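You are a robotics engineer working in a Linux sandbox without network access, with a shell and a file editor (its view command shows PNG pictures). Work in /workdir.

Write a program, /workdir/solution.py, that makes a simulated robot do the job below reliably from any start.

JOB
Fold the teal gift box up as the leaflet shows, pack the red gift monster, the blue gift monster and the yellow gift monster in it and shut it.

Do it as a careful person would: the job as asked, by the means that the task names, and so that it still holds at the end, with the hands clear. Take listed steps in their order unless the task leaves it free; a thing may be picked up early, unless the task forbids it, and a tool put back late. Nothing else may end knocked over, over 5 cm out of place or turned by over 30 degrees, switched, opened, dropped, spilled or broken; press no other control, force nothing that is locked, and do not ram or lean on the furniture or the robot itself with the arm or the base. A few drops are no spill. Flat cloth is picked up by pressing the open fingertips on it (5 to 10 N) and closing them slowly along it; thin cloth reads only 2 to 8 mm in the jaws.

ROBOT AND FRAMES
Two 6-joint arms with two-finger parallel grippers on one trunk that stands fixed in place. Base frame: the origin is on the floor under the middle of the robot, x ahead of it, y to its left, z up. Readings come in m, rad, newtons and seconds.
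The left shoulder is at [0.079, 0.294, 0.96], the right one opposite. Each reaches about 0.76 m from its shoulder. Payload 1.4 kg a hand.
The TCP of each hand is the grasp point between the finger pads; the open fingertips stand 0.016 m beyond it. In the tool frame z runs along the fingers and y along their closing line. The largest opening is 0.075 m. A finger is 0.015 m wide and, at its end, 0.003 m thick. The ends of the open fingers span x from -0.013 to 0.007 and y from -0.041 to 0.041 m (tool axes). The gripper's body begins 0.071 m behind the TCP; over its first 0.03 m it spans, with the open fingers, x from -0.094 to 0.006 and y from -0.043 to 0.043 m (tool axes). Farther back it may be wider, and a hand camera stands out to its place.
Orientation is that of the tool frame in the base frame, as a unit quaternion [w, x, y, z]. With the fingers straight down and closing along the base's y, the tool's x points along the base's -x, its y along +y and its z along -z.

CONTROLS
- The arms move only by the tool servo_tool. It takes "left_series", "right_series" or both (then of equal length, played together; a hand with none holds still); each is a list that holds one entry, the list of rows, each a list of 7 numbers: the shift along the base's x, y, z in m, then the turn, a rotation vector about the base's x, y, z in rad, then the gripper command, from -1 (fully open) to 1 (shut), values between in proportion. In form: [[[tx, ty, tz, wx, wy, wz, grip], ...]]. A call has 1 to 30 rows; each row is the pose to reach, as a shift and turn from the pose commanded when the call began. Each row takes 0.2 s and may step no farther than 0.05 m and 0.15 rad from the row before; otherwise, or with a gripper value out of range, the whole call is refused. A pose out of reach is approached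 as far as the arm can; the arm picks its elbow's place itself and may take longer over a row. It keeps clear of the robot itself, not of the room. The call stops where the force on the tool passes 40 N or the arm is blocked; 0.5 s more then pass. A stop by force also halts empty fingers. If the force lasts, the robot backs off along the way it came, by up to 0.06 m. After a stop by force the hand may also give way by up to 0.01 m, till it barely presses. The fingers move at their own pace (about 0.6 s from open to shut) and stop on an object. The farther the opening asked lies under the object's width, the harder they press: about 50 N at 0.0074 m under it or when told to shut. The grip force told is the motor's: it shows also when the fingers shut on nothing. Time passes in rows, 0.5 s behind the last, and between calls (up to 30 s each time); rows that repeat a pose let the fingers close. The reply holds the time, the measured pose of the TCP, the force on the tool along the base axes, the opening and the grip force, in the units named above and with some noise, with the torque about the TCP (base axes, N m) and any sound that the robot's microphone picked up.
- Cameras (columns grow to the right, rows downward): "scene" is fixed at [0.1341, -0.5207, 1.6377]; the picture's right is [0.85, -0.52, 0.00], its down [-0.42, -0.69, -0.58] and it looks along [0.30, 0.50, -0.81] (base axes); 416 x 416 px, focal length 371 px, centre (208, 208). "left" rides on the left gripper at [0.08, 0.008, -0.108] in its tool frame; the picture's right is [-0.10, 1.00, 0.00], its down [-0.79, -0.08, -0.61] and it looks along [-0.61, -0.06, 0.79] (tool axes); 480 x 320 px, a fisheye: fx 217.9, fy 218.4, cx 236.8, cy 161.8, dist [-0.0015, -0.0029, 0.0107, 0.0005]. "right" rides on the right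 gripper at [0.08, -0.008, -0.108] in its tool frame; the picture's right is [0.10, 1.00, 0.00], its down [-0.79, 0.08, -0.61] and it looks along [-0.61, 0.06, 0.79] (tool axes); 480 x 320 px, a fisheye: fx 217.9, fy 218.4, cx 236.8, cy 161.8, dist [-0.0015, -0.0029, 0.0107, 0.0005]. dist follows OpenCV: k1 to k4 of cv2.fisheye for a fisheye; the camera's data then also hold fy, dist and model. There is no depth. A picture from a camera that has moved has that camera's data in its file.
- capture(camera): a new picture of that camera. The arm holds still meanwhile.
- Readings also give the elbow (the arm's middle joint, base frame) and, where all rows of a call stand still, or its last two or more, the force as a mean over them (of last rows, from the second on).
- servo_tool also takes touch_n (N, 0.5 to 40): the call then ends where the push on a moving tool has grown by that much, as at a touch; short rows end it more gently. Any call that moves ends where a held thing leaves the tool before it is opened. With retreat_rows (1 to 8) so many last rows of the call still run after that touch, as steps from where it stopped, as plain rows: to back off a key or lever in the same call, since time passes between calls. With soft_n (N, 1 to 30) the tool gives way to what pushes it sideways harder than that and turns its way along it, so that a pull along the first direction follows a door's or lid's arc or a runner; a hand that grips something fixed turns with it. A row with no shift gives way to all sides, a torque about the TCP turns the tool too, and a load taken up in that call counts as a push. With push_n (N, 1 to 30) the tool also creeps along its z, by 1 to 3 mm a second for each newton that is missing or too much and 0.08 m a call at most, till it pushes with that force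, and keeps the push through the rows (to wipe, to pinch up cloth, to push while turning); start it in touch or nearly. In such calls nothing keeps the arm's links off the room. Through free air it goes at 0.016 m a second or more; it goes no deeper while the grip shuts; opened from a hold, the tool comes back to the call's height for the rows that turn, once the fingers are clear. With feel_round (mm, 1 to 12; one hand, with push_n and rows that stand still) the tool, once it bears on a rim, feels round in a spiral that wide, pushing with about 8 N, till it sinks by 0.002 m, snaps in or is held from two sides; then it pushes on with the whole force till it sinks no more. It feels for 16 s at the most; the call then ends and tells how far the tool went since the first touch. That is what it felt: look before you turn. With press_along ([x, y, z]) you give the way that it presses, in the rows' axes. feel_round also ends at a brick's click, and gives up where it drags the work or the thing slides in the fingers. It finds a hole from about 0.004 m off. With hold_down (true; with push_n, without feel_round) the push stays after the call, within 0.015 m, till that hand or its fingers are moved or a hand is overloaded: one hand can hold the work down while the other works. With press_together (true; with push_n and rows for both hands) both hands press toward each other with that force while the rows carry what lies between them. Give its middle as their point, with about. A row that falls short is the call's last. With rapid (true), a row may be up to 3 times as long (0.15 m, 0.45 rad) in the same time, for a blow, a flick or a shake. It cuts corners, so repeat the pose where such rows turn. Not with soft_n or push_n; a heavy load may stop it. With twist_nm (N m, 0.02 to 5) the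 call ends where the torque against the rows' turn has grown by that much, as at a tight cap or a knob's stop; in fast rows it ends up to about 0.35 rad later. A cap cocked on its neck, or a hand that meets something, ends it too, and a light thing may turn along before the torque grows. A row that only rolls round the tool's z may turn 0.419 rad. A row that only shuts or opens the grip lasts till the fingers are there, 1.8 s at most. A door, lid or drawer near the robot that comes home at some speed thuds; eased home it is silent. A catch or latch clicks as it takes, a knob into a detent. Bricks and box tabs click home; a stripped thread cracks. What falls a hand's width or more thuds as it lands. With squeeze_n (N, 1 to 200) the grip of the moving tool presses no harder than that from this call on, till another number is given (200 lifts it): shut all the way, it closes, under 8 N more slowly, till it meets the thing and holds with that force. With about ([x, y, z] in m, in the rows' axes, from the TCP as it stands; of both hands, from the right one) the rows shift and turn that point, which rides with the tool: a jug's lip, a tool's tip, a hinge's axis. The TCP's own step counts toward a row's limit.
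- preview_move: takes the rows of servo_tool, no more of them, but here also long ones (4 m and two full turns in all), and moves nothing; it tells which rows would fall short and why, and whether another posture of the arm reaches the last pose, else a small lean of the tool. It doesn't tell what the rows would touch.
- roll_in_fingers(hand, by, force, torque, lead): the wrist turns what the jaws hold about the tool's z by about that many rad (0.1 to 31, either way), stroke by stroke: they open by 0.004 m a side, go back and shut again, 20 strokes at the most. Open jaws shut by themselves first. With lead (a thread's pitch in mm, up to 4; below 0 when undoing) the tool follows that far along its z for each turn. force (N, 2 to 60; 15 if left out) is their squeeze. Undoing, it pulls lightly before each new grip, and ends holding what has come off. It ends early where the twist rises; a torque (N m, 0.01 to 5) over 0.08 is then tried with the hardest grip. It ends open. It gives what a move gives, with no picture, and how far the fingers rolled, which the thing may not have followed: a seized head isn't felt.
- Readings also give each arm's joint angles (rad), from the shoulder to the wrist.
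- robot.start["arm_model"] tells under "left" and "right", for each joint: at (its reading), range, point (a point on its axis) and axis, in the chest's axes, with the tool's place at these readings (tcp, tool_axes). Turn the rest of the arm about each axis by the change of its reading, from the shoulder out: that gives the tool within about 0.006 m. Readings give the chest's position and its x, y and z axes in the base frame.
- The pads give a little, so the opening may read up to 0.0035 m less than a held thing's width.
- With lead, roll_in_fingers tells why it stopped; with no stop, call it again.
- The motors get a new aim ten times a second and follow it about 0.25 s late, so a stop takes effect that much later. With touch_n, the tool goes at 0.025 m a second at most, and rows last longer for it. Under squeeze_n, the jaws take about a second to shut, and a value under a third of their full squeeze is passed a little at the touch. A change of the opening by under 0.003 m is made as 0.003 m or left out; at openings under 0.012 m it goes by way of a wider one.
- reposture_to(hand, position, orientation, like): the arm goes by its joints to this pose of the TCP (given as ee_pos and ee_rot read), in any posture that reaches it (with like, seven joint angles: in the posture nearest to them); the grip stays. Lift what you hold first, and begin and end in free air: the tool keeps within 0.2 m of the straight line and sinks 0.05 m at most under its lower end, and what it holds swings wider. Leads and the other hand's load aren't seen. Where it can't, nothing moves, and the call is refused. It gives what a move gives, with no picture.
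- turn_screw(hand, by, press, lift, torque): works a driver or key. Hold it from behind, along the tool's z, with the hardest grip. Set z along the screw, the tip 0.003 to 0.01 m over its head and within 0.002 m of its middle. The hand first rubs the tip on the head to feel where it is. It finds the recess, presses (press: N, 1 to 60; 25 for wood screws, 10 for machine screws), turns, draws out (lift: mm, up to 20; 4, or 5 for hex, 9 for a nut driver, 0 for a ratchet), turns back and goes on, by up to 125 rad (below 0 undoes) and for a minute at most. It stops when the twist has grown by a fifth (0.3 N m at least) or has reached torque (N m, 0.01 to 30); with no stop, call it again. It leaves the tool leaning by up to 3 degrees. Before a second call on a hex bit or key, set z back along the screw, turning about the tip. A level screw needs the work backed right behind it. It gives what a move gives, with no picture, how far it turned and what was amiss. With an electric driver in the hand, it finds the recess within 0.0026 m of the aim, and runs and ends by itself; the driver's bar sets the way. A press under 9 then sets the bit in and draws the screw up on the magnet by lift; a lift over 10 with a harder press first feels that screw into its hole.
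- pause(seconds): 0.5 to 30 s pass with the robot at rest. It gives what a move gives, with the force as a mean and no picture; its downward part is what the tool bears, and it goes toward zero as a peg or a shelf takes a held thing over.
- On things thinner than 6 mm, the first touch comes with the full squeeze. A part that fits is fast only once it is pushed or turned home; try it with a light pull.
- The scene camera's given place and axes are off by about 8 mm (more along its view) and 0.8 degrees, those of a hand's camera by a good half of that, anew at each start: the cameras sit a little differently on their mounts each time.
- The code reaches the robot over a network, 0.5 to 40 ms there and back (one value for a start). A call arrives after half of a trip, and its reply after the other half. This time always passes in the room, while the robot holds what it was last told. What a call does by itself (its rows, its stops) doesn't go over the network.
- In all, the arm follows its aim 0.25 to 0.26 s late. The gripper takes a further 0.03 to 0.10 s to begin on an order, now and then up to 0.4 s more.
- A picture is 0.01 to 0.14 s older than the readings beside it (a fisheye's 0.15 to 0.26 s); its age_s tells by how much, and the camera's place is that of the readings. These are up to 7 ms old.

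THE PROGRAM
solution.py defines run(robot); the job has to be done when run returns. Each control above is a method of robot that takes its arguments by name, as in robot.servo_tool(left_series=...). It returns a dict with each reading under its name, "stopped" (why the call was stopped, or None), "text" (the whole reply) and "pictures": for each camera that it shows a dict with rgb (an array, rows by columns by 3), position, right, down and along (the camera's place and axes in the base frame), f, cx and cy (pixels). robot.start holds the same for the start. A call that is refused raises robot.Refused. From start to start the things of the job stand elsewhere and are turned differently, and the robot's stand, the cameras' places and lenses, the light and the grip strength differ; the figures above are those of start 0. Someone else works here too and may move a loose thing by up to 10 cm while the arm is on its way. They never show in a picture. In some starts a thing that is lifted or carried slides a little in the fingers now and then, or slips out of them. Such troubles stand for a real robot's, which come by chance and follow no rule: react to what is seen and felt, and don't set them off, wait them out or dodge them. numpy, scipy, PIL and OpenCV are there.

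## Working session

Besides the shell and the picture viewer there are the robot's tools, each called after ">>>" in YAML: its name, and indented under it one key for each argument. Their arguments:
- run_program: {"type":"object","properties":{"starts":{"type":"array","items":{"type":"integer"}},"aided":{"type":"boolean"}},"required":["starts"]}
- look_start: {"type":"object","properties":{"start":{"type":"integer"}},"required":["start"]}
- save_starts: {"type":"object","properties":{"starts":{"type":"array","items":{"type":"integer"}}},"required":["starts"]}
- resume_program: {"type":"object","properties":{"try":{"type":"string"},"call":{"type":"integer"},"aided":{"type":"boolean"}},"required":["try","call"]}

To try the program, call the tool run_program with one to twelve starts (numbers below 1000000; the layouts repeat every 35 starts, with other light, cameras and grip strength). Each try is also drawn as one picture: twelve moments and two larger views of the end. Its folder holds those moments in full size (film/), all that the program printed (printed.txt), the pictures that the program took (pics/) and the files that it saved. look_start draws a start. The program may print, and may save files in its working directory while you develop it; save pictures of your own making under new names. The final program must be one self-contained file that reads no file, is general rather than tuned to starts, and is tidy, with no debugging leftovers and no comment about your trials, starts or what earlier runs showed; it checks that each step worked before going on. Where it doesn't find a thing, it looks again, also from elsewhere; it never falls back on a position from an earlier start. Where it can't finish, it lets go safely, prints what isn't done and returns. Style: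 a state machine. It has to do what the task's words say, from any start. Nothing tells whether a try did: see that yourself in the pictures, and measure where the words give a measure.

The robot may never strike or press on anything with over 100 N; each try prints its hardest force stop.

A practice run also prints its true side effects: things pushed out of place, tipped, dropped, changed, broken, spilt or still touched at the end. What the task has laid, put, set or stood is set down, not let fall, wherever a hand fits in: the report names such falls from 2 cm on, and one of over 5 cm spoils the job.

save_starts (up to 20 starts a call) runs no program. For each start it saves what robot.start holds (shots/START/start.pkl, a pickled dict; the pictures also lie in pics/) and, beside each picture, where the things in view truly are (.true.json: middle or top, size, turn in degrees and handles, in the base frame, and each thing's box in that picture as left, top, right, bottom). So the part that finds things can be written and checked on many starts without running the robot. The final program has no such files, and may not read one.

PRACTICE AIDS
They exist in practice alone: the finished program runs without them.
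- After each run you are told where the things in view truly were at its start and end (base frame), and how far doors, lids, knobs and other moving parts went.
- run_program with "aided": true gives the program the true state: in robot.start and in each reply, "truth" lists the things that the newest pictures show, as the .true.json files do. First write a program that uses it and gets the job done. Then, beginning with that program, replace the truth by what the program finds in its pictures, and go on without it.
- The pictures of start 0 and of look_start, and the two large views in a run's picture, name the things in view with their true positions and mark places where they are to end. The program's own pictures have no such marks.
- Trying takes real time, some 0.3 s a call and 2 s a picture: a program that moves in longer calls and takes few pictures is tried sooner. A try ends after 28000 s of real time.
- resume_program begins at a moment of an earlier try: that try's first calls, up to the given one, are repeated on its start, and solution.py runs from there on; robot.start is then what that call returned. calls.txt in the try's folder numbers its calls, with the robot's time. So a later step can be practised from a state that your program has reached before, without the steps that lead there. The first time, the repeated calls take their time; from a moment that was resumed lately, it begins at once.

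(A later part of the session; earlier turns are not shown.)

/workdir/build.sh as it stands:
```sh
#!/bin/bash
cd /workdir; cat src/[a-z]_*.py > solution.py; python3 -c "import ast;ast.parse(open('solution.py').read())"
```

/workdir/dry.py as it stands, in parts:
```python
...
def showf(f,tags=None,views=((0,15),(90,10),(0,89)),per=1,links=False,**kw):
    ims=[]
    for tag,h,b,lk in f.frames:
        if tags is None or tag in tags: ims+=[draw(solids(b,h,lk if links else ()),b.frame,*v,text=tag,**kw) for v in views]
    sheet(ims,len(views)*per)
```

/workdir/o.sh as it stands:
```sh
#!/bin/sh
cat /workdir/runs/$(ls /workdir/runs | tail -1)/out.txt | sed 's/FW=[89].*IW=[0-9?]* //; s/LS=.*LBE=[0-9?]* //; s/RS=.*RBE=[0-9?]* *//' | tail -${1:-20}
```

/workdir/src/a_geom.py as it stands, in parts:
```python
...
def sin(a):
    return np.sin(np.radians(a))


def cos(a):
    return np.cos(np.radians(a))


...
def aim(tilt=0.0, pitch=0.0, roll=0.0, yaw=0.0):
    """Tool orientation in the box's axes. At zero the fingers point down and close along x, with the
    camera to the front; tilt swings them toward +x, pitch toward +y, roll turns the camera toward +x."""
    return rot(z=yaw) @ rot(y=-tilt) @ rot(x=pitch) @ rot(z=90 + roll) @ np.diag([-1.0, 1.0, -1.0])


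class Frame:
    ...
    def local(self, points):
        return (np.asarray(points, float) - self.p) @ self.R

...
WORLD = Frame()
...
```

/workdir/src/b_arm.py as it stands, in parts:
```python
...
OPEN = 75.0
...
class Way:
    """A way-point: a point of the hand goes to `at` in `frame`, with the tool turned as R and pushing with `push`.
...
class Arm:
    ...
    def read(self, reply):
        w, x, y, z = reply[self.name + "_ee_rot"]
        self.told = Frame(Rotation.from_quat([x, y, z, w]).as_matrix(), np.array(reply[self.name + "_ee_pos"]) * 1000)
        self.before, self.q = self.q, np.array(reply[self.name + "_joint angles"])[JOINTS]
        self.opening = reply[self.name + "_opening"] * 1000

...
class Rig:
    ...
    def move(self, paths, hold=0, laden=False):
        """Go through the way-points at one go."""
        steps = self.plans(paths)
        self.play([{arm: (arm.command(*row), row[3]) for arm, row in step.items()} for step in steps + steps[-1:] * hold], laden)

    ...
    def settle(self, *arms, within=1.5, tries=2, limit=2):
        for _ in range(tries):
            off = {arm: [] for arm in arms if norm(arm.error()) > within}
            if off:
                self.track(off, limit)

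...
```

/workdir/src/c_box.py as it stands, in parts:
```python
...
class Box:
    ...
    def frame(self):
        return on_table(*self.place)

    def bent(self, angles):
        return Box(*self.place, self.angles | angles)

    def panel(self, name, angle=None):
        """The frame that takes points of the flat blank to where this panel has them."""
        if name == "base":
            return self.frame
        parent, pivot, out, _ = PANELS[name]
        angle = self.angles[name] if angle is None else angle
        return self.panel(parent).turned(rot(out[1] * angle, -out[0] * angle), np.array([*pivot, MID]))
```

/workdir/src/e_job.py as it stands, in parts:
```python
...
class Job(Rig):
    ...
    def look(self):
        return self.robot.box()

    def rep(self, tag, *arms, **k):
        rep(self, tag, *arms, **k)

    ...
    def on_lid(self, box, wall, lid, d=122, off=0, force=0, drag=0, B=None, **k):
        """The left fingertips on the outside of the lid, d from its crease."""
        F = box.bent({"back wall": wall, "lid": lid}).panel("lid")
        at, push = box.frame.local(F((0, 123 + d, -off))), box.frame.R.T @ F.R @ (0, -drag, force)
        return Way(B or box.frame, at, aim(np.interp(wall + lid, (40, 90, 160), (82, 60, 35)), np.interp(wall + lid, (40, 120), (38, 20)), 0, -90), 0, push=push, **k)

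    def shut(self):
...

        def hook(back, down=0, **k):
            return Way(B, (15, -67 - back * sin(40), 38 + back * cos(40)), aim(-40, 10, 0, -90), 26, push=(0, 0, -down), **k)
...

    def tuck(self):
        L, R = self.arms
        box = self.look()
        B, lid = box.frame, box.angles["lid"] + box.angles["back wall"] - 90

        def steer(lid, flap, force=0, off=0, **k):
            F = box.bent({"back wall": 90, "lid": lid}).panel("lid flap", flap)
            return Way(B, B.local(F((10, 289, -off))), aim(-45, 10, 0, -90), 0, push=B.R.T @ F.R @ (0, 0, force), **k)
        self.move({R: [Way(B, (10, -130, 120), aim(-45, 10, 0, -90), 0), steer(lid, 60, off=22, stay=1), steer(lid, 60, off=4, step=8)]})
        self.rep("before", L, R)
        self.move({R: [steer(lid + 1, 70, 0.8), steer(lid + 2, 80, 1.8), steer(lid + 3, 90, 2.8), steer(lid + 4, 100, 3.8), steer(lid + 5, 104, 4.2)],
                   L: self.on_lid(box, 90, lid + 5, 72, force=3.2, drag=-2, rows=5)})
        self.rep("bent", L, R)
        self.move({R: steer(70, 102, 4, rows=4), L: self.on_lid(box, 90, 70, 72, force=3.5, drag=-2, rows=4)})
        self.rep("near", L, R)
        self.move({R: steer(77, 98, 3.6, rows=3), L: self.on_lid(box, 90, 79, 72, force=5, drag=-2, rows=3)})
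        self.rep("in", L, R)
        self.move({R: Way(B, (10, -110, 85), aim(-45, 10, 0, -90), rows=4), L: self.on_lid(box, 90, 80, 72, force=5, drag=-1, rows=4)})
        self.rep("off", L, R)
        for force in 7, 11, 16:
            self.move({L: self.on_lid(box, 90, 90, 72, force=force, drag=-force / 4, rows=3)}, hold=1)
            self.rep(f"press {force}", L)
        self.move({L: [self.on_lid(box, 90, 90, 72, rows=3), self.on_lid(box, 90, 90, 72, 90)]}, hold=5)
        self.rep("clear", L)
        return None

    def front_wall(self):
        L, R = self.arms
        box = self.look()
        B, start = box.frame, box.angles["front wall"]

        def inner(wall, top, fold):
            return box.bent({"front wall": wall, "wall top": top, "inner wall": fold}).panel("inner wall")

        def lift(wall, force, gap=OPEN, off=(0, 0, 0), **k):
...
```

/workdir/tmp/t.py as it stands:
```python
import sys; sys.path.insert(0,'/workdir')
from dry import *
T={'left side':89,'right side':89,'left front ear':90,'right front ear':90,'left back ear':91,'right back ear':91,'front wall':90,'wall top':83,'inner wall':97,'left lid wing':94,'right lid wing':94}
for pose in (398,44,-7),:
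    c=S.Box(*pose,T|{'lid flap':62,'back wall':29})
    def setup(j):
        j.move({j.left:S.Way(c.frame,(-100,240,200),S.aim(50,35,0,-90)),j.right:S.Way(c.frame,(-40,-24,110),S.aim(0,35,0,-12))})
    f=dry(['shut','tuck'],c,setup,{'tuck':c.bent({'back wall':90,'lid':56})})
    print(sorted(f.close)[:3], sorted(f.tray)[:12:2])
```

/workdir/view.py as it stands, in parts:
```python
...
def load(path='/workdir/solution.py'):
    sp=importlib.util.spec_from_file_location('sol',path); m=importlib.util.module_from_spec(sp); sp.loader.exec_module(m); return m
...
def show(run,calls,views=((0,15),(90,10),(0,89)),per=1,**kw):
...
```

```bash
cd /workdir; ./o.sh 30 | sed 's/LLW=9.?* RLW=9.?*//; s/array//g'
```

```text
resume (0.0, '/workdir/runs/060_start13/ck_147_342.20.pkl')
drift [np.float64(0.0), np.float64(0.0)]
== shut after call 147 t=342.2
148 ready: L tip(-1 232 59) err(-1 0 -3) F(-2 -0 -2) g0.0 R tip(12 -70 32) err(-3 -3 -6) F(-0 -0 -3) g25.7 | box [398  44 741] -7 t0 BW=28 LF=60 
149 leaning: L tip(9 57 110) err(-1 5 -6) F(-0 -4 -4) g0.0 R tip(14 -66 21) err(-1 -9 -16) F(-2 -2 2) g25.7 | box [391  33 773] -2 t25 BW=87 LF=60? 
150 low: L tip(8 60 94) err(13 19 2) F(2 -9 -8) g0.0 R tip(13 -63 14) err(1 -21 -23) F(-2 2 2) g25.7 | box [400  18 763] -9 t17 BW=91 LF=60? 
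151 free: L tip(3 87 89) err(4 6 -3) F(-0 -3 -2) g0.0 R tip(14 -64 51) err(-13 -25 -32) F(-0 1 10) g28.1 | box [382 -20 777] -14 t5 BW=81 LF=60? 
== tuck after call 151 t=353.4
   ODD 152 None {'the left forearm leant on something, up to 12 N': ''}
152 before: L tip(2 -20 88) err(2 13 -3) F(4 -7 -9) g0.0 R tip(22 -66 182) err(10 -28 -25) F(-2 10 -4) g8.9 | box [414  90 946] -24 t43 BW=90 LF=60? 
   ODD 153 None {'the left forearm leant on something, up to 5 N': ''}
153 bent: L tip(12 -40 116) err(-7 -6 -6) F(0 -0 5) g0.0 R tip(25 -68 169) err(-7 -10 -15) F(1 3 -4) g8.6 | box [398  96 938] -24 t45 BW=57 LF=60? 
154 near: L tip(-7 -3 46) err(-18 10 -29) F(0 -3 2) g0.0 R tip(24 -63 94) err(-9 15 22) F(2 6 -9) g8.6 | box [378   4 879] -24 t56 BW=52 LF=60? 
155 in: L tip(-11 1 31) err(-24 15 -33) F(1 -4 -0) g0.0 R tip(23 -62 78) err(-11 17 22) F(2 3 -8) g8.6 | box [375   3 863] -23 t56 BW=52 LF=60? 
156 off: L tip(-26 45 35) err(-20 6 -29) F(-1 -0 1) g0.0 R tip(23 -68 85) err(-5 3 -0) F(1 -5 3) g8.6 | box [371 -53 857] -26 t48 BW=50 LF=60? 
157 press 7: L tip(-28 48 22) err(-26 8 -29) F(0 -1 -2) g0.0 | box [366 -54 854] -25 t47 BW=50 LF=60? 
158 press 11: L tip(-35 49 10) err(-33 8 -40) F(-1 0 -1) g0.0 | box [366 -54 854] -25 t47 BW=50 LF=60? 
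159 press 16: L tip(-41 50 3) err(-39 9 -48) F(-2 -0 -4) g0.0 | box [366 -54 854] -25 t47 BW=50 LF=60? 
160 clear: L tip(1 45 134) err(1 5 -8) F(-2 1 5) g0.0 | box [365 -54 867] -25 t50 BW=50 LF=59 
== END None after call 160 t=369.8 box [365 -54 867] -25 t50 BW=50 LF=59 
```

```bash
cd /workdir; python3 - <<'E'
import re
p='src/e_job.py'; s=open(p).read()
a=s.index("        def hook(back"); b=s.index("    def tuck(self):")
s=s[:a]+'''        def stop(back=0, force=0, high=0, **k):
            return Way(B, (0, -76 - back, 40 + high), aim(-60, 12, 0, -90), 0, push=(0, force, 0), **k)
        first = self.on_lid(box, start, 0, 118, 20, step=20)
        back = first.at + B.R @ (-30, 36, 0)
        self.move({L: [Way(WORLD, back + B.R @ (0, 0, 110), first.R, 0, stay=1), Way(WORLD, back, first.R, stay=2), first],
                   R: [stop(30, high=70, stay=1), stop(25, stay=1), stop(3, step=8)]})
        self.settle(R)
        self.rep("ready", L, R)

        def swing(*path):
            ways = {L: [], R: []}
            for total, d, force, drag in path:
                ways[L].append(self.on_lid(box, min(total, 90), max(0, total - 90), d, force=force, drag=drag, turn=12))
                ways[R].append(stop(0, max(0, force * sin(total) + drag * cos(total) - 0.7)))
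            self.move(ways)
            self.rep(f"swung {total}", L, R)
        swing((start, 118, 0, 0), (38, 114, 0.2, 0.2), (46, 108, 0.4, 0.5), (54, 102, 0.6, 0.7), (62, 96, 0.9, 1), (70, 90, 1.2, 1.3))
        swing((77, 85, 1.4, 1.5), (84, 80, 1.6, 1.7), (90, 76, 2, 2), (98, 72, 2.5, 2.2), (106, 69, 2.7, 2.2))
        swing((114, 68, 2.8, 1.8), (122, 68, 2.8, 1.3), (130, 69, 2.8, 0.8), (138, 70, 2.8, 0.4), (146, 72, 2.8, 0))
        self.move({R: [stop(0, rows=2), stop(40, step=15)]})
        self.rep("free", L, R)
        return "tuck"

'''+s[b:]
open(p,'w').write(s)
E
sh build.sh; python3 tmp/t.py
```

```text
time 28 closest (62, 2, 0, 'before') tray (40, 'left', 4, 'off') table (28, 'left', 4, '')
[(62, 2, 0, 'before'), (62, 2, 0, 'bent'), (62, 2, 0, 'bent')] [(40, 'left', 4, 'off'), (40, 'left', 4, 'press 11'), (40, 'left', 4, 'press 16'), (40, 'left', 4, 'press 16'), (40, 'left', 4, 'press 7'), (44, 'left', 4, 'off')]
```

>>> resume_program:
  try: "060_start13"
  call: 147
  aided: true

```text
start 13: the program ran to its end; ended at 369 s after 14 calls; force stops 0; side effects: gift pack lid is still touched; picture: runs/064_start13/film.png
truly, at the start (base frame, m): teal gift box middle [0.441, 0.059, 0.741], turned -70.0 degrees; gift monster middle [0.573, -0.158, 0.76], turned -166.0 degrees; teal gift box inside top [0.442, 0.059, 0.743], turned -70.0 degrees; gift monster middle [0.593, -0.237, 0.759], turned -166.0 degrees; gift monster middle [0.613, -0.314, 0.76], turned -166.0 degrees; teal gift box inner wall middle [0.296, 0.005, 0.741], turned to -0.0 degrees (shut 90.0, open 0.0); teal gift box wall top middle [0.322, 0.015, 0.741], turned to -0.0 degrees (shut 90.0, open 0.0); teal gift box left front ear middle [0.308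, 0.131, 0.741], turned to -0.0 degrees (shut 90.0, open 0.0); teal gift box front wall middle [0.348, 0.025, 0.741], turned to -0.0 degrees (shut 90.0, open 0.0); teal gift box right front ear middle [0.386, -0.082, 0.741], turned to -0.0 degrees (shut 90.0, open 0.0); teal gift box left side middle [0.401, 0.165, 0.741], turned to 0.0 degrees (shut 90.0, open 0.0); teal gift box right side middle [0.48, -0.048, 0.741], turned to 0.0 degrees (shut 90.0, open 0.0); gift tray middle [0.593, -0.236, 0.745], turned -166.0 degrees; teal gift box left back ear middle [0.494, 0.199, 0.741], turned to 0.0 degrees (shut 90.0, open 0.0); teal gift box back wall middle [0.533, 0.093, 0.741], turned to -0.0 degrees (shut 90.0, open 0.0); teal gift box right back ear middle [0.572, -0.014, 0.741], turned to 0.0 degrees (shut 90.0, open 0.0)
truly, at the end (base frame, m): teal gift box middle [0.39, -0.189, 0.741], turned 1.0 degrees; gift monster middle [0.349, -0.181, 0.759], turned -102.0 degrees; teal gift box inside top [0.39, -0.188, 0.743], turned 1.0 degrees; gift monster middle [0.412, -0.228, 0.758], turned -95.0 degrees; gift monster middle [0.347, -0.229, 0.759], turned -97.0 degrees; teal gift box lid flap middle [0.388, -0.002, 0.904], turned to 59.7 degrees (shut 90.0, open 0.0); teal gift box lid middle [0.388, -0.039, 0.832], turned to 1.5 degrees (shut 90.0, open 0.0); teal gift box back wall middle [0.389, -0.099, 0.76], turned to 49.0 degrees (shut 90.0, open 0.0); teal gift box left back ear middle [0.327, -0.12, 0.767], turned to 91.2 degrees (shut 90.0, open 0.0); teal gift box left lid wing middle [0.305, -0.052, 0.846], turned to 94.0 degrees (shut 90.0, open 0.0); teal gift box right back ear middle [0.45, -0.119, 0.765], turned to 91.5 degrees (shut 90.0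, open 0.0); teal gift box right lid wing middle [0.472, -0.05, 0.846], turned to 94.7 degrees (shut 90.0, open 0.0); teal gift box left side middle [0.301, -0.19, 0.766], turned to 88.7 degrees (shut 90.0, open 0.0); teal gift box right side middle [0.479, -0.188, 0.766], turned to 91.3 degrees (shut 90.0, open 0.0); teal gift box wall top middle [0.391, -0.26, 0.791], turned to 80.5 degrees (shut 90.0, open 0.0); teal gift box inner wall middle [0.391, -0.256, 0.767], turned to 98.5 degrees (shut 90.0, open 0.0)
truly, parts that move: teal gift box inner wall turns from 90 (shut) to 0 (open) degrees: -0 at the start, -0 to 98.5 on the way, 98.5 at the end; teal gift box wall top turns from 90 (shut) to 0 (open) degrees: -0 at the start, -0 to 80.9 on the way, 80.5 at the end; teal gift box left front ear turns from 90 (shut) to 0 (open) degrees: -0 at the start, -0 to -0 on the way, -0 at the end; teal gift box front wall turns from 90 (shut) to 0 (open) degrees: -0 at the start, -0 to 90.5 on the way, 89.5 at the end; teal gift box right front ear turns from 90 (shut) to 0 (open) degrees: -0 at the start, -0 to -0 on the way, -0 at the end; teal gift box left side turns from 90 (shut) to 0 (open) degrees: 0 at the start, 0 to 88.7 on the way, 88.7 at the end; teal gift box right side turns from 90 (shut) to 0 (open) degrees: 0 at the start, 0 to 91.5 on the way, 91.3 at the end; teal gift box left back ear turns from 90 (shut) to 0 (open) degrees: 0 at the start, 0 to 98.9 on the way, 91.2 at the end
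```

```bash
cd /workdir; ./o.sh 30 | sed 's/LLW=9.?* RLW=9.?*//; s/array//g'
```

```text
resume (0.0, '/workdir/runs/060_start13/ck_147_342.20.pkl')
drift [np.float64(0.0), np.float64(0.0)]
== shut after call 147 t=342.2
148 ready: L tip(-2 231 59) err(-2 0 -2) F(-1 -1 -2) g0.0 R tip(-1 -80 39) err(-1 -1 -1) F(0 0 -0) g0.0 | box [398  44 741] -7 t0 BW=28 LF=60 
149 swung 70: L tip(-1 114 131) err(-0 -2 -1) F(-1 -1 -3) g0.0 R tip(-0 -83 39) err(1 0 -1) F(-0 0 0) g0.0 | box [400  51 749] -7 t6 BW=68 LID=4 LF=60 
150 swung 106: L tip(1 52 112) err(4 8 -5) F(0 -6 -5) g0.0 R tip(-0 -89 36) err(3 -0 -4) F(-1 0 1) g0.0 | box [403  56 775] -7 t27 BW=90 LF=60? 
151 swung 146: L tip(-1 56 98) err(25 38 6) F(4 -12 -10) g0.0 R tip(-0 -82 24) err(5 -10 -15) F(-1 5 1) g0.0 | box [420  34 766] -21 t19 BW=91 LF=60? 
152 free: L tip(1 66 84) err(8 12 -7) F(-1 -3 0) g0.0 R tip(-2 -85 27) err(-3 -7 -12) F(-0 1 2) g0.0 | box [397   5 758] -11 t13 BW=91 LF=60? 
== tuck after call 152 t=353.2
153 before: L tip(7 153 86) err(3 2 -5) F(-1 -1 1) g0.0 R tip(17 142 208) err(-3 0 1) F(1 0 0) g0.0 | box [390 -91 741] -2 t0 BW=57 LID=2 LF=60 
154 bent: L tip(10 157 126) err(-6 -8 4) F(-0 0 1) g0.0 R tip(8 125 156) err(-12 -3 -22) F(0 -2 1) g0.0 | box [390 -95 745] -1 t3 BW=54 LID=2 LF=60 
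155 near: L tip(-2 170 74) err(-9 -10 -3) F(0 0 -3) g0.0 R tip(1 122 72) err(-6 10 2) F(-0 -3 5) g0.0 | box [ 384 -168  741] -2 t0 BW=51 LF=60 
156 in: L tip(-5 201 49) err(-15 5 -17) F(0 -2 -2) g0.0 R tip(7 140 64) err(-0 12 10) F(0 -1 0) g0.0 | box [ 390 -187  741] 1 t0 BW=40 LID=2 LF=60 
157 off: L tip(-5 205 46) err(-15 7 -18) F(0 -1 -1) g0.0 R tip(-2 85 83) err(1 0 -2) F(-1 -1 1) g0.0 | box [ 390 -189  741] 1 t0 BW=40 LF=60 
158 press 7: L tip(-11 212 23) err(-21 15 -28) F(0 -1 -1) g0.0 | box [ 390 -189  741] 1 t0 BW=40 LF=60 
159 press 11: L tip(-19 218 9) err(-29 21 -42) F(-1 0 -1) g0.0 | box [ 390 -189  741] 1 t0 BW=40 LF=60 
160 press 16: L tip(-24 222 3) err(-33 24 -48) F(-2 0 -4) g0.0 | box [ 390 -189  741] 1 t0 BW=40 LF=60 
161 clear: L tip(13 198 143) err(2 2 1) F(-1 1 2) g0.0 | box [ 390 -189  741] 1 t0 BW=49 LF=60 
== END None after call 161 t=368.8 box [ 390 -189  741] 1 t0 BW=49 LF=60 
```

```bash
cd /workdir; ls runs/064_start13/film runs/064_start13/pics | tr '\n' ' '; python3 - <<'E'
import cv2,glob,numpy as np
fs=sorted(glob.glob('runs/064_start13/pics/*scene.png')); print(fs)
E
cat runs/064_start13/calls.txt | tail -15 | cut -c1-200
```

```text
runs/064_start13/film: 00_340s.png 01_340s.png 02_340s.png 03_358s.png 04_358s.png 05_358s.png 06_358s.png 07_358s.png 08_358s.png 09_369s.png 10_369s.png 11_369s.png []
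147 342.2 s servo_tool
148 346.8 s servo_tool
149 348.6 s servo_tool
150 350.1 s servo_tool
151 351.7 s servo_tool
152 353.2 s servo_tool
153 356.4 s servo_tool
154 358.0 s servo_tool
155 359.3 s servo_tool
156 360.5 s servo_tool
157 361.8 s servo_tool
158 363.2 s servo_tool
159 364.5 s servo_tool
160 365.9 s servo_tool
161 368.8 s servo_toolls: cannot access 'runs/064_start13/pics': No such file or directory
```

```bash
cd /workdir; python3 - <<'E'
import sys; sys.path.insert(0,'/workdir')
from view import *
log=pickle.load(open('runs/064_start13/log.pkl','rb'))
for l in log[:5]:
    print(l['n'], list((l['pics'] or {}).keys()), {k:v for k,v in l['truth'][''].items() if k not in('box','name')})
    for n in ('lid','back wall','lid flap','wall top'): print('   ',n,l['truth'][n]['centre'],l['truth'][n]['now'],l['truth'][n]['n'])
    print('   ',l['r']['left_wrist_force'],l['r']['right_wrist_force'])
E
```

```text
148 [] {'centre': [0.398, 0.044, 0.741], 'size': [0.178, 0.148, 0.003], 'yaw': -7.0, 'tilt': 0, 'foot_top_z': [0.74, 0.743], 'n': 148}
    lid [0.419, 0.222, 0.796] -0.9 148
    back wall [0.409, 0.139, 0.753] 28.2 148
    lid flap [0.427, 0.284, 0.848] 59.8 148
    wall top [0.389, -0.026, 0.791] 80.9 148
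    [0.1, 1.2, 0.9] [-1.1, -0.8, 1.8]
149 [] {'centre': [0.4, 0.051, 0.749], 'size': [0.178, 0.148, 0.003], 'yaw': -7.0, 'tilt': 6, 'foot_top_z': [0.74, 0.758], 'n': 149}
    lid [0.412, 0.152, 0.872] 4.1 149
    back wall [0.409, 0.131, 0.781] 68.0 149
    lid flap [0.411, 0.151, 0.953] 59.7 149
    wall top [0.391, -0.024, 0.791] 80.9 149
    [-0.2, 0.2, -1.1] [-2.2, -1.4, 3.3]
150 [] {'centre': [0.403, 0.056, 0.775], 'size': [0.178, 0.148, 0.003], 'yaw': -7.0, 'tilt': 27, 'foot_top_z': [0.74, 0.809], 'n': 150}
    lid [0.404, 0.066, 0.912] 1.5 150
    back wall [0.409, 0.11, 0.83] 90.5 150
    lid flap [0.411, 0.151, 0.953] 59.7 149
    wall top [0.392, -0.028, 0.787] 80.8 150
    [-1.5, 4.8, 3.6] [-1.4, -3.4, 0.5]
151 [] {'centre': [0.42, 0.034, 0.766], 'size': [0.178, 0.148, 0.003], 'yaw': -21.0, 'tilt': 19, 'foot_top_z': [0.74, 0.791], 'n': 151}
    lid [0.43, 0.06, 0.9] 1.5 151
    back wall [0.442, 0.091, 0.813] 90.8 151
    lid flap [0.411, 0.151, 0.953] 59.7 149
    wall top [0.39, -0.043, 0.789] 80.8 151
    [-0.9, 10.9, 6.9] [-2.8, -8.3, 2.1]
152 [] {'centre': [0.397, 0.005, 0.758], 'size': [0.178, 0.148, 0.003], 'yaw': -11.0, 'tilt': 13, 'foot_top_z': [0.74, 0.776], 'n': 152}
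    lid [0.405, 0.047, 0.889] 1.3 152
    back wall [0.409, 0.07, 0.799] 90.7 152
    lid flap [0.411, 0.151, 0.953] 59.7 149
    wall top [0.381, -0.074, 0.79] 80.7 152
    [-0.3, 2.8, 1.7] [0.3, -1.7, -3.0]
```

```bash
cd /workdir; python3 - <<'E'
import re
p='src/e_job.py'; s=open(p).read()
a=s.index("        def stop(back"); b=s.index("    def front_wall(self):")
s=s[:a]+'''        def weigh(back=0, high=0, force=0, **k):
            return Way(B, (82, -20 - back, 51 + high), aim(-66, 5, 0, -90), 0, push=(0, 0, -force), **k)
        first = self.on_lid(box, start, 0, 118, 20, step=20)
        back = first.at + B.R @ (-30, 36, 0)
        self.move({L: [Way(WORLD, back + B.R @ (0, 0, 110), first.R, 0, stay=1), Way(WORLD, back, first.R, stay=2), first],
                   R: [weigh(0, 60, stay=1), weigh(0, 20, stay=1), weigh(step=8), weigh(force=8, rows=3)]})
        self.rep("ready", L, R)
        self.move({L: [self.on_lid(box, a, 0, force=max(0, a - 35) / 45) for a in np.linspace(start, 90, 7)]
                   + [self.on_lid(box, 90, a, 120 - a / 3, force=1.7, drag=0.8) for a in (7, 14, 21)]})
        self.rep("leaning", L, R)
        self.move({L: [self.on_lid(box, 90, a, 120 - a / 3, force=1.8, drag=1) for a in (28, 35, 42, 50)]})
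        self.rep("low", L, R)
        self.move({R: [weigh(rows=3), weigh(20, 10, step=10), weigh(100, 25)]})
        self.rep("free", L, R)
        return "tuck"

    def tuck(self):
        L, R = self.arms
        box = self.look()
        B, lid = box.frame, box.angles["lid"] + box.angles["back wall"] - 90

        def steer(lid, flap, force=0, off=0, **k):
            F = box.bent({"back wall": 88, "lid": lid + 2}).panel("lid flap", flap)
            return Way(B, B.local(F((10, 289, -off))), aim(-50, 10, 0, -90), 0, push=B.R.T @ F.R @ (0, 0, force), **k)

        def press(lid, force, drag, **k):
            return self.on_lid(box, 88, lid + 2, 100, force=force, drag=drag, **k)
        self.move({R: [Way(B, (10, -130, 120), aim(-50, 10, 0, -90), 0), steer(60, 60, off=25, stay=1)], L: press(60, 2, 0.5, rows=3)})
        self.rep("before", L, R)
        self.move({R: [steer(60, 60, off=4, step=8), steer(61, 70, 0.8), steer(62, 80, 1.6), steer(63, 90, 2.5), steer(64, 98, 3.4), steer(65, 102, 3.8)],
                   L: press(65, 2.4, -2, rows=8)})
        self.rep("bent", L, R)
        self.move({R: steer(71, 100, 3.6, rows=3), L: press(71, 2.6, -2, rows=3)})
        self.rep("near", L, R)
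        self.move({R: steer(77, 98, 3.4, rows=3), L: press(79, 4, -2, rows=3)})
        self.rep("in", L, R)
        self.move({R: Way(B, (10, -110, 85), aim(-50, 10, 0, -90), rows=4), L: press(80, 4, -1, rows=4)})
        self.rep("off", L, R)
        for force in 6, 10, 15:
            self.move({L: press(90, force, -force / 4, rows=3)}, hold=1)
            self.rep(f"press {force}", L)
        self.move({L: [press(90, 0, 0, rows=3), press(90, 0, 0, off=90)]}, hold=5)
        self.rep("clear", L)
        return None

'''+s[b:]
open(p,'w').write(s)
E
sh build.sh; python3 tmp/t.py
```

```text
time 28 closest (39, 2, 0, 'near') tray (34, 'right', 4, '') table (28, 'left', 4, '')
[(39, 2, 0, 'near'), (40, 2, 0, 'before'), (40, 2, 0, 'bent')] [(34, 'right', 4, ''), (34, 'right', 4, ''), (34, 'right', 4, 'leaning'), (34, 'right', 4, 'leaning'), (34, 'right', 4, 'low'), (34, 'right', 4, 'low')]
```

>>> resume_program:
  try: "060_start13"
  call: 147
  aided: true

```text
start 13: the program ran to its end; ended at 369 s after 13 calls; force stops 0; side effects: gift pack flap is still touched; picture: runs/065_start13/film.png
truly, at the start (base frame, m): teal gift box middle [0.441, 0.059, 0.741], turned -70.0 degrees; gift monster middle [0.573, -0.158, 0.76], turned -166.0 degrees; teal gift box inside top [0.442, 0.059, 0.743], turned -70.0 degrees; gift monster middle [0.593, -0.237, 0.759], turned -166.0 degrees; gift monster middle [0.613, -0.314, 0.76], turned -166.0 degrees; teal gift box inner wall middle [0.296, 0.005, 0.741], turned to -0.0 degrees (shut 90.0, open 0.0); teal gift box wall top middle [0.322, 0.015, 0.741], turned to -0.0 degrees (shut 90.0, open 0.0); teal gift box left front ear middle [0.308, 0.131, 0.741], turned to -0.0 degrees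 (shut 90.0, open 0.0); teal gift box front wall middle [0.348, 0.025, 0.741], turned to -0.0 degrees (shut 90.0, open 0.0); teal gift box right front ear middle [0.386, -0.082, 0.741], turned to -0.0 degrees (shut 90.0, open 0.0); teal gift box left side middle [0.401, 0.165, 0.741], turned to 0.0 degrees (shut 90.0, open 0.0); teal gift box right side middle [0.48, -0.048, 0.741], turned to 0.0 degrees (shut 90.0, open 0.0); gift tray middle [0.593, -0.236, 0.745], turned -166.0 degrees; teal gift box left back ear middle [0.494, 0.199, 0.741], turned to 0.0 degrees (shut 90.0, open 0.0); teal gift box back wall middle [0.533, 0.093, 0.741], turned to -0.0 degrees (shut 90.0, open 0.0); teal gift box right back ear middle [0.572, -0.014, 0.741], turned to 0.0 degrees (shut 90.0, open 0.0)
truly, at the end (base frame, m): teal gift box middle [0.401, 0.058, 0.741], turned -5.0 degrees; gift monster middle [0.363, 0.096, 0.759], turned -103.0 degrees; teal gift box inside top [0.401, 0.059, 0.743], turned -5.0 degrees; gift monster middle [0.429, 0.095, 0.758], turned -109.0 degrees; gift monster middle [0.356, 0.026, 0.759], turned -105.0 degrees; teal gift box lid flap middle [0.397, 0.01, 0.883], turned to -3.7 degrees (shut 90.0, open 0.0); teal gift box wall top middle [0.395, -0.013, 0.791], turned to 80.9 degrees (shut 90.0, open 0.0); teal gift box lid middle [0.403, 0.082, 0.83], turned to 62.2 degrees (shut 90.0, open 0.0); teal gift box front wall middle [0.395, -0.016, 0.766], turned to 89.5 degrees (shut 90.0, open 0.0); teal gift box inner wall middle [0.395, -0.009, 0.767], turned to 98.2 degrees (shut 90.0, open 0.0); teal gift box left lid wing middle [0.319, 0.075, 0.817], turned to 94.0 degrees (shut 90.0, open 0.0); teal gift box right lid wing middle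 [0.484, 0.062, 0.817], turned to 94.8 degrees (shut 90.0, open 0.0); teal gift box left side middle [0.312, 0.065, 0.766], turned to 89.1 degrees (shut 90.0, open 0.0); teal gift box right side middle [0.489, 0.051, 0.766], turned to 91.5 degrees (shut 90.0, open 0.0); teal gift box back wall middle [0.407, 0.135, 0.766], turned to 82.3 degrees (shut 90.0, open 0.0); teal gift box left back ear middle [0.345, 0.134, 0.766], turned to 89.0 degrees (shut 90.0, open 0.0)
truly, parts that move: teal gift box inner wall turns from 90 (shut) to 0 (open) degrees: -0 at the start, -0 to 98.2 on the way, 98.2 at the end; teal gift box wall top turns from 90 (shut) to 0 (open) degrees: -0 at the start, -0 to 80.9 on the way, 80.9 at the end; teal gift box left front ear turns from 90 (shut) to 0 (open) degrees: -0 at the start, -0 to -0 on the way, -0 at the end; teal gift box front wall turns from 90 (shut) to 0 (open) degrees: -0 at the start, -0 to 89.5 on the way, 89.5 at the end; teal gift box right front ear turns from 90 (shut) to 0 (open) degrees: -0 at the start, -0 to -0 on the way, -0 at the end; teal gift box left side turns from 90 (shut) to 0 (open) degrees: 0 at the start, 0 to 89.1 on the way, 89.1 at the end; teal gift box right side turns from 90 (shut) to 0 (open) degrees: 0 at the start, 0 to 91.5 on the way, 91.5 at the end; teal gift box left back ear turns from 90 (shut) to 0 (open) degrees: 0 at the start, 0 to 90.2 on the way, 89 at the end
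```

```bash
cd /workdir; ./o.sh 30 | sed 's/LLW=9.?* RLW=9.?*//; s/array//g'
```

```text
resume (0.0, '/workdir/runs/060_start13/ck_147_342.20.pkl')
drift [np.float64(0.0), np.float64(0.0)]
== shut after call 147 t=342.2
148 ready: L tip(-3 231 59) err(-3 -0 -2) F(-0 -1 -1) g0.0 R tip(77 -20 45) err(-5 -0 -6) F(0 -0 -8) g0.0 | box [398  44 741] -7 t0 BW=28 LF=60 
149 leaning: L tip(-1 35 155) err(-1 0 -1) F(0 -2 -2) g0.0 R tip(77 -21 45) err(-5 -1 -6) F(0 0 -8) g0.0 | box [398  44 741] -7 t0 BW=90 LID=24 LF=60 
150 low: L tip(-3 -4 116) err(-3 0 -2) F(0 -1 -3) g0.0 R tip(77 -21 45) err(-4 -1 -6) F(0 0 -8) g0.0 | box [398  44 741] -7 t0 BW=90 LID=53 LF=60 
151 free: L tip(-3 -3 113) err(-2 2 -5) F(-0 -0 -2) g0.0 R tip(82 -121 73) err(0 -1 -3) F(-1 -1 -0) g0.0 | box [398  44 741] -7 t0 BW=90 LID=53 LF=59 
== tuck after call 151 t=354.1
152 before: L tip(-2 -9 98) err(-2 1 -4) F(0 -1 -3) g0.0 R tip(9 -80 128) err(-1 1 -0) F(-0 -1 0) g0.0 | box [398  44 741] -7 t0 BW=90 LID=63 LF=59 
153 bent: L tip(-3 -36 91) err(-4 -3 -3) F(0 -2 -2) g0.0 R tip(9 -72 82) err(-1 5 -0) F(-0 1 0) g0.0 | box [399  63 741] -6 t0 BW=90 LID=72 LF=65 
154 near: L tip(-4 -42 82) err(-3 -3 -3) F(0 -2 -3) g0.0 R tip(8 -75 69) err(-1 7 1) F(-0 -0 1) g0.0 | box [399  65 741] -5 t0 BW=90 LID=77 LF=64 
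155 in: L tip(-4 -45 67) err(-4 -1 -4) F(0 -3 -5) g0.0 R tip(7 -75 59) err(-1 8 5) F(0 0 0) g0.0 | box [399  65 741] -5 t0 BW=90 LID=84 LF=48 
156 off: L tip(-5 -45 65) err(-5 -1 -4) F(0 -1 -5) g0.0 R tip(9 -131 83) err(1 1 -2) F(-1 -1 0) g0.0 | box [399  65 741] -5 t0 BW=90 LID=84 LF=45 
157 press 6: L tip(-4 -45 57) err(-4 -1 5) F(2 -3 -9) g0.0 | box [399  63 741] -5 t0 BW=90 LID=88 LF=11 
158 press 10: L tip(-6 -45 56) err(-4 -1 4) F(1 -4 -13) g0.0 | box [400  63 741] -5 t0 BW=91 LID=88 LF=6 
159 press 15: L tip(-7 -45 52) err(-5 -1 0) F(1 -4 -17) g0.0 | box [400  63 741] -5 t0 BW=90 LID=89 LF=-43 
160 clear: L tip(-1 -37 144) err(1 2 2) F(0 -1 -2) g0.0 | box [401  58 741] -5 t0 BW=82 LID=62 LF=-4 
== END None after call 160 t=368.7 box [401  58 741] -5 t0 BW=82 LID=62 LF=-4 
```

```bash
cd /workdir; python3 - <<'E'
import re
p='src/e_job.py'; s=open(p).read()
a=s.index("        self.move({L: [self.on_lid(box, a, 0, force=max(0, a - 35) / 45)"); b=s.index("    def front_wall(self):")
s=s[:a]+'''        self.move({L: [self.on_lid(box, a, 0, force=max(0, a - 35) / 45) for a in np.linspace(start, 90, 7)]
                   + [self.astride(box, 7, 108, 20, 1.8, 1.2), self.astride(box, 14, 98, 45, 2, 1.5), self.astride(box, 21, 88, 70, 2.2, 1.7)]})
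        self.rep("leaning", L, R)
        self.move({L: [self.astride(box, a, d, 70, 200 / d, 120 / d) for a, d in ((28, 78), (35, 69), (42, 61), (48, 56), (53, 54))]})
        self.rep("low", L, R)
        self.move({R: [weigh(rows=3), weigh(20, 10, step=10), weigh(100, 25)]})
        self.rep("free", L, R)
        return "tuck"

    def astride(self, box, lid, d, gap, force, drag=0, wall=90, ahead=0, **k):
        """The left hand's front fingertip on the lid, d from its crease, and the other behind the back wall."""
        F = box.bent({"back wall": wall, "lid": lid}).panel("lid")
        at, push = box.frame.local(F((0, 123 + d, 0))), box.frame.R.T @ F.R @ (0, -drag, force) - (0, ahead, 0)
        tilt = np.interp(lid, (0, 35, 50, 60, 70, 80, 90), (60, 43, 43, 42, 38, 33, 25))
        return Way(box.frame, at, aim(tilt, np.interp(lid, (0, 30), (27, 20)), 0, -90), gap, 1, push, **k)

    def tuck(self):
        L, R = self.arms
        box = self.look()
        B = box.frame

        def steer(lid, flap, force=0, off=0, **k):
            F = box.bent({"back wall": 90, "lid": lid}).panel("lid flap", flap)
            return Way(B, B.local(F((10, 291, -off))), aim(-50, 10, 0, -90), 0, push=B.R.T @ F.R @ (0, 0, force), **k)

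        def press(lid, force, ahead=0, gap=70, **k):
            return self.astride(box, lid, 54, gap, force, ahead=ahead, **k)
        self.move({R: [Way(B, (10, -130, 120), aim(-50, 10, 0, -90), 0), steer(60, 60, off=25, stay=1)], L: press(60, 3.6, rows=3)})
        self.rep("before", L, R)
        self.move({R: [steer(60, 60, off=4, step=8), steer(61, 70, 1), steer(62, 80, 2), steer(63, 90, 3.3), steer(64, 98, 4.6), steer(65, 102, 5.2)],
                   L: [press(60, 3.6, rows=3), press(62, 3, 1.5, rows=2), press(65, 4.5, 4, rows=3)]})
        self.rep("bent", L, R)
        self.move({R: steer(71, 100, 5, rows=3), L: press(71, 4.8, 4, rows=3)})
        self.rep("near", L, R)
        self.move({R: steer(77, 98, 4.6, rows=3), L: press(79, 6, 4, rows=3)})
        self.rep("in", L, R)
        self.move({R: Way(B, (10, -110, 85), aim(-50, 10, 0, -90), rows=4), L: press(80, 6, 0, rows=4)})
        self.rep("off", L, R)
        for force in 10, 15, 20:
            self.move({L: press(90, force, rows=3)}, hold=1)
            self.rep(f"press {force}", L)
        self.move({L: [press(90, 0, rows=3), Way(B, (0, 80, 150), aim(25, 20, 0, -90), OPEN)]}, hold=5)
        self.rep("clear", L)
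        return None

'''+s[b:]
open(p,'w').write(s)
E
sh build.sh; cat >> tmp/t.py <<'E'
f.frames=[(t,h,c.bent({'back wall':90,'lid':{'low':53,'before':60,'bent':65,'in':79}.get(t,0),'lid flap':{'bent':102,'in':98}.get(t,60)}),l) for t,h,b,l in f.frames]
showf(f,['low','before','bent','in'],views=((90,0),),per=2,scale=1.2,centre=(0,0,90),size=(440,270))
E
python3 tmp/t.py
```

```text
time 28 closest (44, 2, 0, 'before') tray (34, 'right', 4, '') table (28, 'left', 4, '')
[(44, 2, 0, 'before'), (45, 2, 0, 'before'), (45, 2, 0, 'bent')] [(34, 'right', 4, ''), (34, 'right', 4, ''), (34, 'right', 4, 'leaning'), (34, 'right', 4, 'leaning'), (34, 'right', 4, 'leaning'), (34, 'right', 4, 'low')]
```

View /workdir/tmp/a.png

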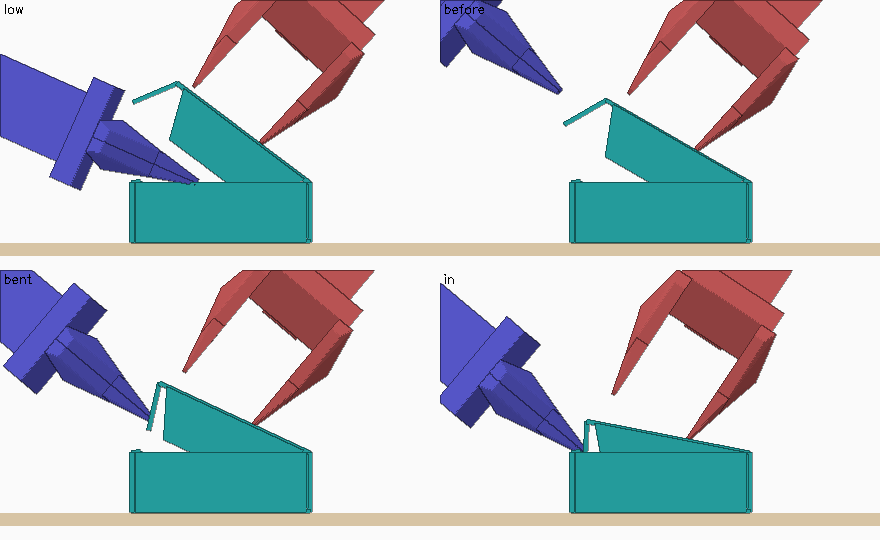

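```bash
cd /workdir; sed -i 's/(27, 20)), 0, -90), gap, 1, push/(27, 20)), 0, -90), gap, -1, push/; s/F((10, 291, -off))/F((10, np.interp(lid, (68, 77), (291, 281)), -off))/' src/e_job.py; sh build.sh; python3 tmp/t.py
```

```text
time 28 closest (80, 2, 0, 'before') tray (34, 'right', 4, '') table (28, 'left', 4, '')
[(80, 2, 0, 'before'), (80, 2, 0, 'bent'), (80, 2, 0, 'bent')] [(34, 'right', 4, ''), (34, 'right', 4, ''), (34, 'right', 4, 'leaning'), (34, 'right', 4, 'leaning'), (34, 'right', 4, 'leaning'), (34, 'right', 4, 'low')]
```

>>> resume_program:
  try: "060_start13"
  call: 147
  aided: true

```text
start 13: the program ran to its end; ended at 369 s after 13 calls; force stops 0; side effects: gift pack lid is still touched; picture: runs/066_start13/film.png
truly, at the start (base frame, m): teal gift box middle [0.441, 0.059, 0.741], turned -70.0 degrees; gift monster middle [0.573, -0.158, 0.76], turned -166.0 degrees; teal gift box inside top [0.442, 0.059, 0.743], turned -70.0 degrees; gift monster middle [0.593, -0.237, 0.759], turned -166.0 degrees; gift monster middle [0.613, -0.314, 0.76], turned -166.0 degrees; teal gift box inner wall middle [0.296, 0.005, 0.741], turned to -0.0 degrees (shut 90.0, open 0.0); teal gift box wall top middle [0.322, 0.015, 0.741], turned to -0.0 degrees (shut 90.0, open 0.0); teal gift box left front ear middle [0.308, 0.131, 0.741], turned to -0.0 degrees (shut 90.0, open 0.0); teal gift box front wall middle [0.348, 0.025, 0.741], turned to -0.0 degrees (shut 90.0, open 0.0); teal gift box right front ear middle [0.386, -0.082, 0.741], turned to -0.0 degrees (shut 90.0, open 0.0); teal gift box left side middle [0.401, 0.165, 0.741], turned to 0.0 degrees (shut 90.0, open 0.0); teal gift box right side middle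 [0.48, -0.048, 0.741], turned to 0.0 degrees (shut 90.0, open 0.0); gift tray middle [0.593, -0.236, 0.745], turned -166.0 degrees; teal gift box left back ear middle [0.494, 0.199, 0.741], turned to 0.0 degrees (shut 90.0, open 0.0); teal gift box back wall middle [0.533, 0.093, 0.741], turned to -0.0 degrees (shut 90.0, open 0.0); teal gift box right back ear middle [0.572, -0.014, 0.741], turned to 0.0 degrees (shut 90.0, open 0.0)
truly, at the end (base frame, m): teal gift box middle [0.392, -0.147, 0.741], turned 0.0 degrees; gift monster middle [0.351, -0.114, 0.759], turned -107.0 degrees; teal gift box inside top [0.392, -0.146, 0.743], turned 0.0 degrees; gift monster middle [0.418, -0.114, 0.758], turned -128.0 degrees; gift monster middle [0.35, -0.175, 0.759], turned -115.0 degrees; teal gift box lid flap middle [0.391, -0.015, 0.922], turned to 59.3 degrees (shut 90.0, open 0.0); teal gift box wall top middle [0.392, -0.218, 0.791], turned to 80.9 degrees (shut 90.0, open 0.0); teal gift box lid middle [0.391, -0.019, 0.841], turned to 32.9 degrees (shut 90.0, open 0.0); teal gift box inner wall middle [0.392, -0.214, 0.767], turned to 98.2 degrees (shut 90.0, open 0.0); teal gift box front wall middle [0.392, -0.222, 0.766], turned to 89.5 degrees (shut 90.0, open 0.0); teal gift box right side middle [0.48, -0.147, 0.766], turned to 91.4 degrees (shut 90.0, open 0.0); teal gift box left front ear middle [0.332, -0.218, 0.767], turned to 89.9 degrees (shut 90.0, open 0.0); teal gift box left side middle [0.302, -0.148, 0.766], turned to 88.7 degrees (shut 90.0, open 0.0); teal gift box right back ear middle [0.453, -0.077, 0.765], turned to 91.4 degrees (shut 90.0, open 0.0); teal gift box left back ear middle [0.33, -0.077, 0.767], turned to 91.1 degrees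 (shut 90.0, open 0.0); teal gift box right lid wing middle [0.475, -0.035, 0.849], turned to 94.6 degrees (shut 90.0, open 0.0)
truly, parts that move: teal gift box inner wall turns from 90 (shut) to 0 (open) degrees: -0 at the start, -0 to 98.2 on the way, 98.2 at the end; teal gift box wall top turns from 90 (shut) to 0 (open) degrees: -0 at the start, -0 to 80.9 on the way, 80.9 at the end; teal gift box left front ear turns from 90 (shut) to 0 (open) degrees: -0 at the start, -0 to 89.9 on the way, 89.9 at the end; teal gift box front wall turns from 90 (shut) to 0 (open) degrees: -0 at the start, -0 to 89.5 on the way, 89.5 at the end; teal gift box right front ear turns from 90 (shut) to 0 (open) degrees: -0 at the start, -0 to -0 on the way, -0 at the end; teal gift box left side turns from 90 (shut) to 0 (open) degrees: 0 at the start, 0 to 88.7 on the way, 88.7 at the end; teal gift box right side turns from 90 (shut) to 0 (open) degrees: 0 at the start, 0 to 91.5 on the way, 91.4 at the end; teal gift box left back ear turns from 90 (shut) to 0 (open) degrees: 0 at the start, 0 to 99.8 on the way, 91.1 at the end
```

```bash
cd /workdir; ./o.sh 30 | sed 's/LLW=9.?* RLW=9.?*//; s/array//g'
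```

```text
resume (0.0, '/workdir/runs/060_start13/ck_147_342.20.pkl')
drift [np.float64(0.0), np.float64(0.0)]
== shut after call 147 t=342.2
148 ready: L tip(-3 231 59) err(-3 -1 -2) F(-1 -1 -1) g0.0 R tip(77 -21 45) err(-5 -1 -6) F(0 -0 -7) g0.0 | box [398  44 741] -7 t0 BW=28 LF=60 
149 leaning: L tip(4 53 130) err(4 -12 22) F(1 -1 -9) g70.3 R tip(77 -21 44) err(-5 -1 -7) F(0 -0 -8) g0.0 | box [398  44 741] -7 t0 BW=60 LID=62 LF=60 
150 low: L tip(3 47 121) err(3 -9 58) F(10 -14 -25) g70.6 R tip(78 -21 44) err(-4 -2 -7) F(0 0 -8) g0.0 | box [398  43 741] -7 t0 BW=62 LID=62 LF=61 
151 free: L tip(-5 148 42) err(-6 9 -18) F(-1 -1 -2) g69.6 R tip(78 -42 74) err(4 1 -2) F(-2 -2 -1) g0.0 | box [394 -37 741] -4 t0 BW=47 LID=33 LF=59 
== tuck after call 151 t=354.1
152 before: L tip(-1 149 39) err(-12 7 -16) F(0 -1 -2) g69.6 R tip(5 3 124) err(-2 0 -4) F(0 -0 0) g0.0 | box [ 391 -125  741] 2 t0 BW=44 LID=32 LF=59 
153 bent: L tip(-1 150 41) err(-15 -4 -11) F(-0 -1 -1) g69.6 R tip(8 50 80) err(-3 8 -0) F(-1 -0 2) g0.0 | box [ 391 -139  741] 3 t0 BW=43 LID=31 LF=59 
154 near: L tip(-0 153 35) err(-14 -3 -12) F(-0 -1 -1) g69.6 R tip(8 52 73) err(-3 10 3) F(-1 -1 2) g0.0 | box [ 391 -142  741] 3 t0 BW=40 LID=31 LF=59 
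155 in: L tip(-4 156 26) err(-17 1 -17) F(0 -1 -2) g69.6 R tip(6 52 67) err(-4 11 5) F(-0 -1 1) g0.0 | box [ 391 -142  741] 3 t0 BW=40 LID=32 LF=59 
156 off: L tip(-2 164 21) err(-15 9 -21) F(0 1 -2) g69.3 R tip(7 -5 85) err(1 1 -0) F(-1 -1 1) g0.0 | box [ 391 -142  741] 3 t0 BW=39 LID=32 LF=59 
157 press 10: L tip(-4 170 16) err(-15 11 -21) F(0 2 -6) g69.0 | box [ 391 -144  741] 2 t0 BW=42 LID=32 LF=59 
158 press 15: L tip(-6 171 14) err(-17 12 -23) F(0 2 -12) g68.6 | box [ 391 -144  741] 2 t0 BW=42 LID=32 LF=59 
159 press 20: L tip(-7 171 13) err(-18 12 -23) F(0 3 -15) g68.6 | box [ 391 -144  741] 2 t0 BW=42 LID=32 LF=59 
160 clear: L tip(8 188 149) err(-0 -2 -1) F(-1 1 2) g74.9 | box [ 392 -147  741] 0 t0 BW=42 LID=33 LF=59 
== END None after call 160 t=368.9 box [ 392 -147  741] 0 t0 BW=42 LID=33 LF=59 
```

```bash
cd /workdir; cat > tmp/v.py <<'E'
import sys; sys.path.insert(0,'/workdir')
from view import *
show('066_start13',[149,150],views=((90,0),(180,20)),scale=1.1,centre=(0,30,100),size=(400,280))
E
python3 tmp/v.py
```

```text
(no output)
```

View /workdir/tmp/a.png

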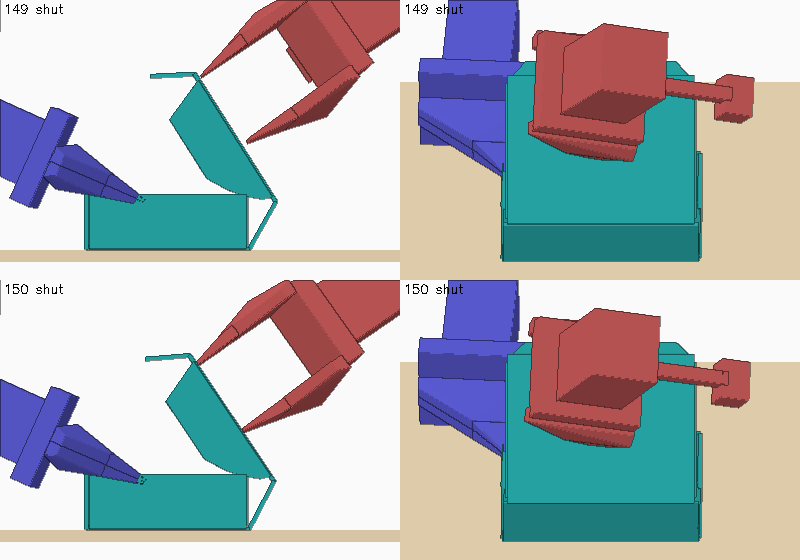

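```bash
cd /workdir; python3 - <<'E'
import re
p='src/e_job.py'; s=open(p).read()
a=s.index("        self.move({L: [self.on_lid(box, a, 0, force=max(0, a - 35) / 45)"); b=s.index("        self.rep(\"low\", L, R)")
s=s[:a]+'''        self.move({L: [self.on_lid(box, a, 0, d, force=f, drag=0.8 * f) for a, d, f in (
            (start, 118, 0), (38, 114, 0.2), (46, 108, 0.4), (54, 100, 0.6), (62, 90, 0.9), (70, 80, 1.2), (77, 70, 1.5), (84, 62, 1.8), (90, 56, 2.2))]})
        self.rep("upright", L, R)
        self.move({L: [self.astride(box, a, 54, gap, 3.5) for a, gap in ((5, 10), (10, 20), (15, 30), (20, 40), (25, 50), (30, 60), (35, 70))]})
        self.rep("leaning", L, R)
        self.move({L: [self.astride(box, a, 54, 70, 3.6) for a in (42, 48, 53)]})
'''+s[b:]
s=s.replace("weigh(force=8, rows=3)","weigh(force=11, rows=3)")
open(p,'w').write(s)
E
sh build.sh; python3 tmp/t.py
```

```text
time 29 closest (80, 2, 0, 'before') tray (34, 'right', 4, '') table (28, 'left', 4, '')
[(80, 2, 0, 'before'), (80, 2, 0, 'bent'), (80, 2, 0, 'bent')] [(34, 'right', 4, ''), (34, 'right', 4, ''), (34, 'right', 4, 'leaning'), (34, 'right', 4, 'leaning'), (34, 'right', 4, 'low'), (34, 'right', 4, 'ready')]
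```

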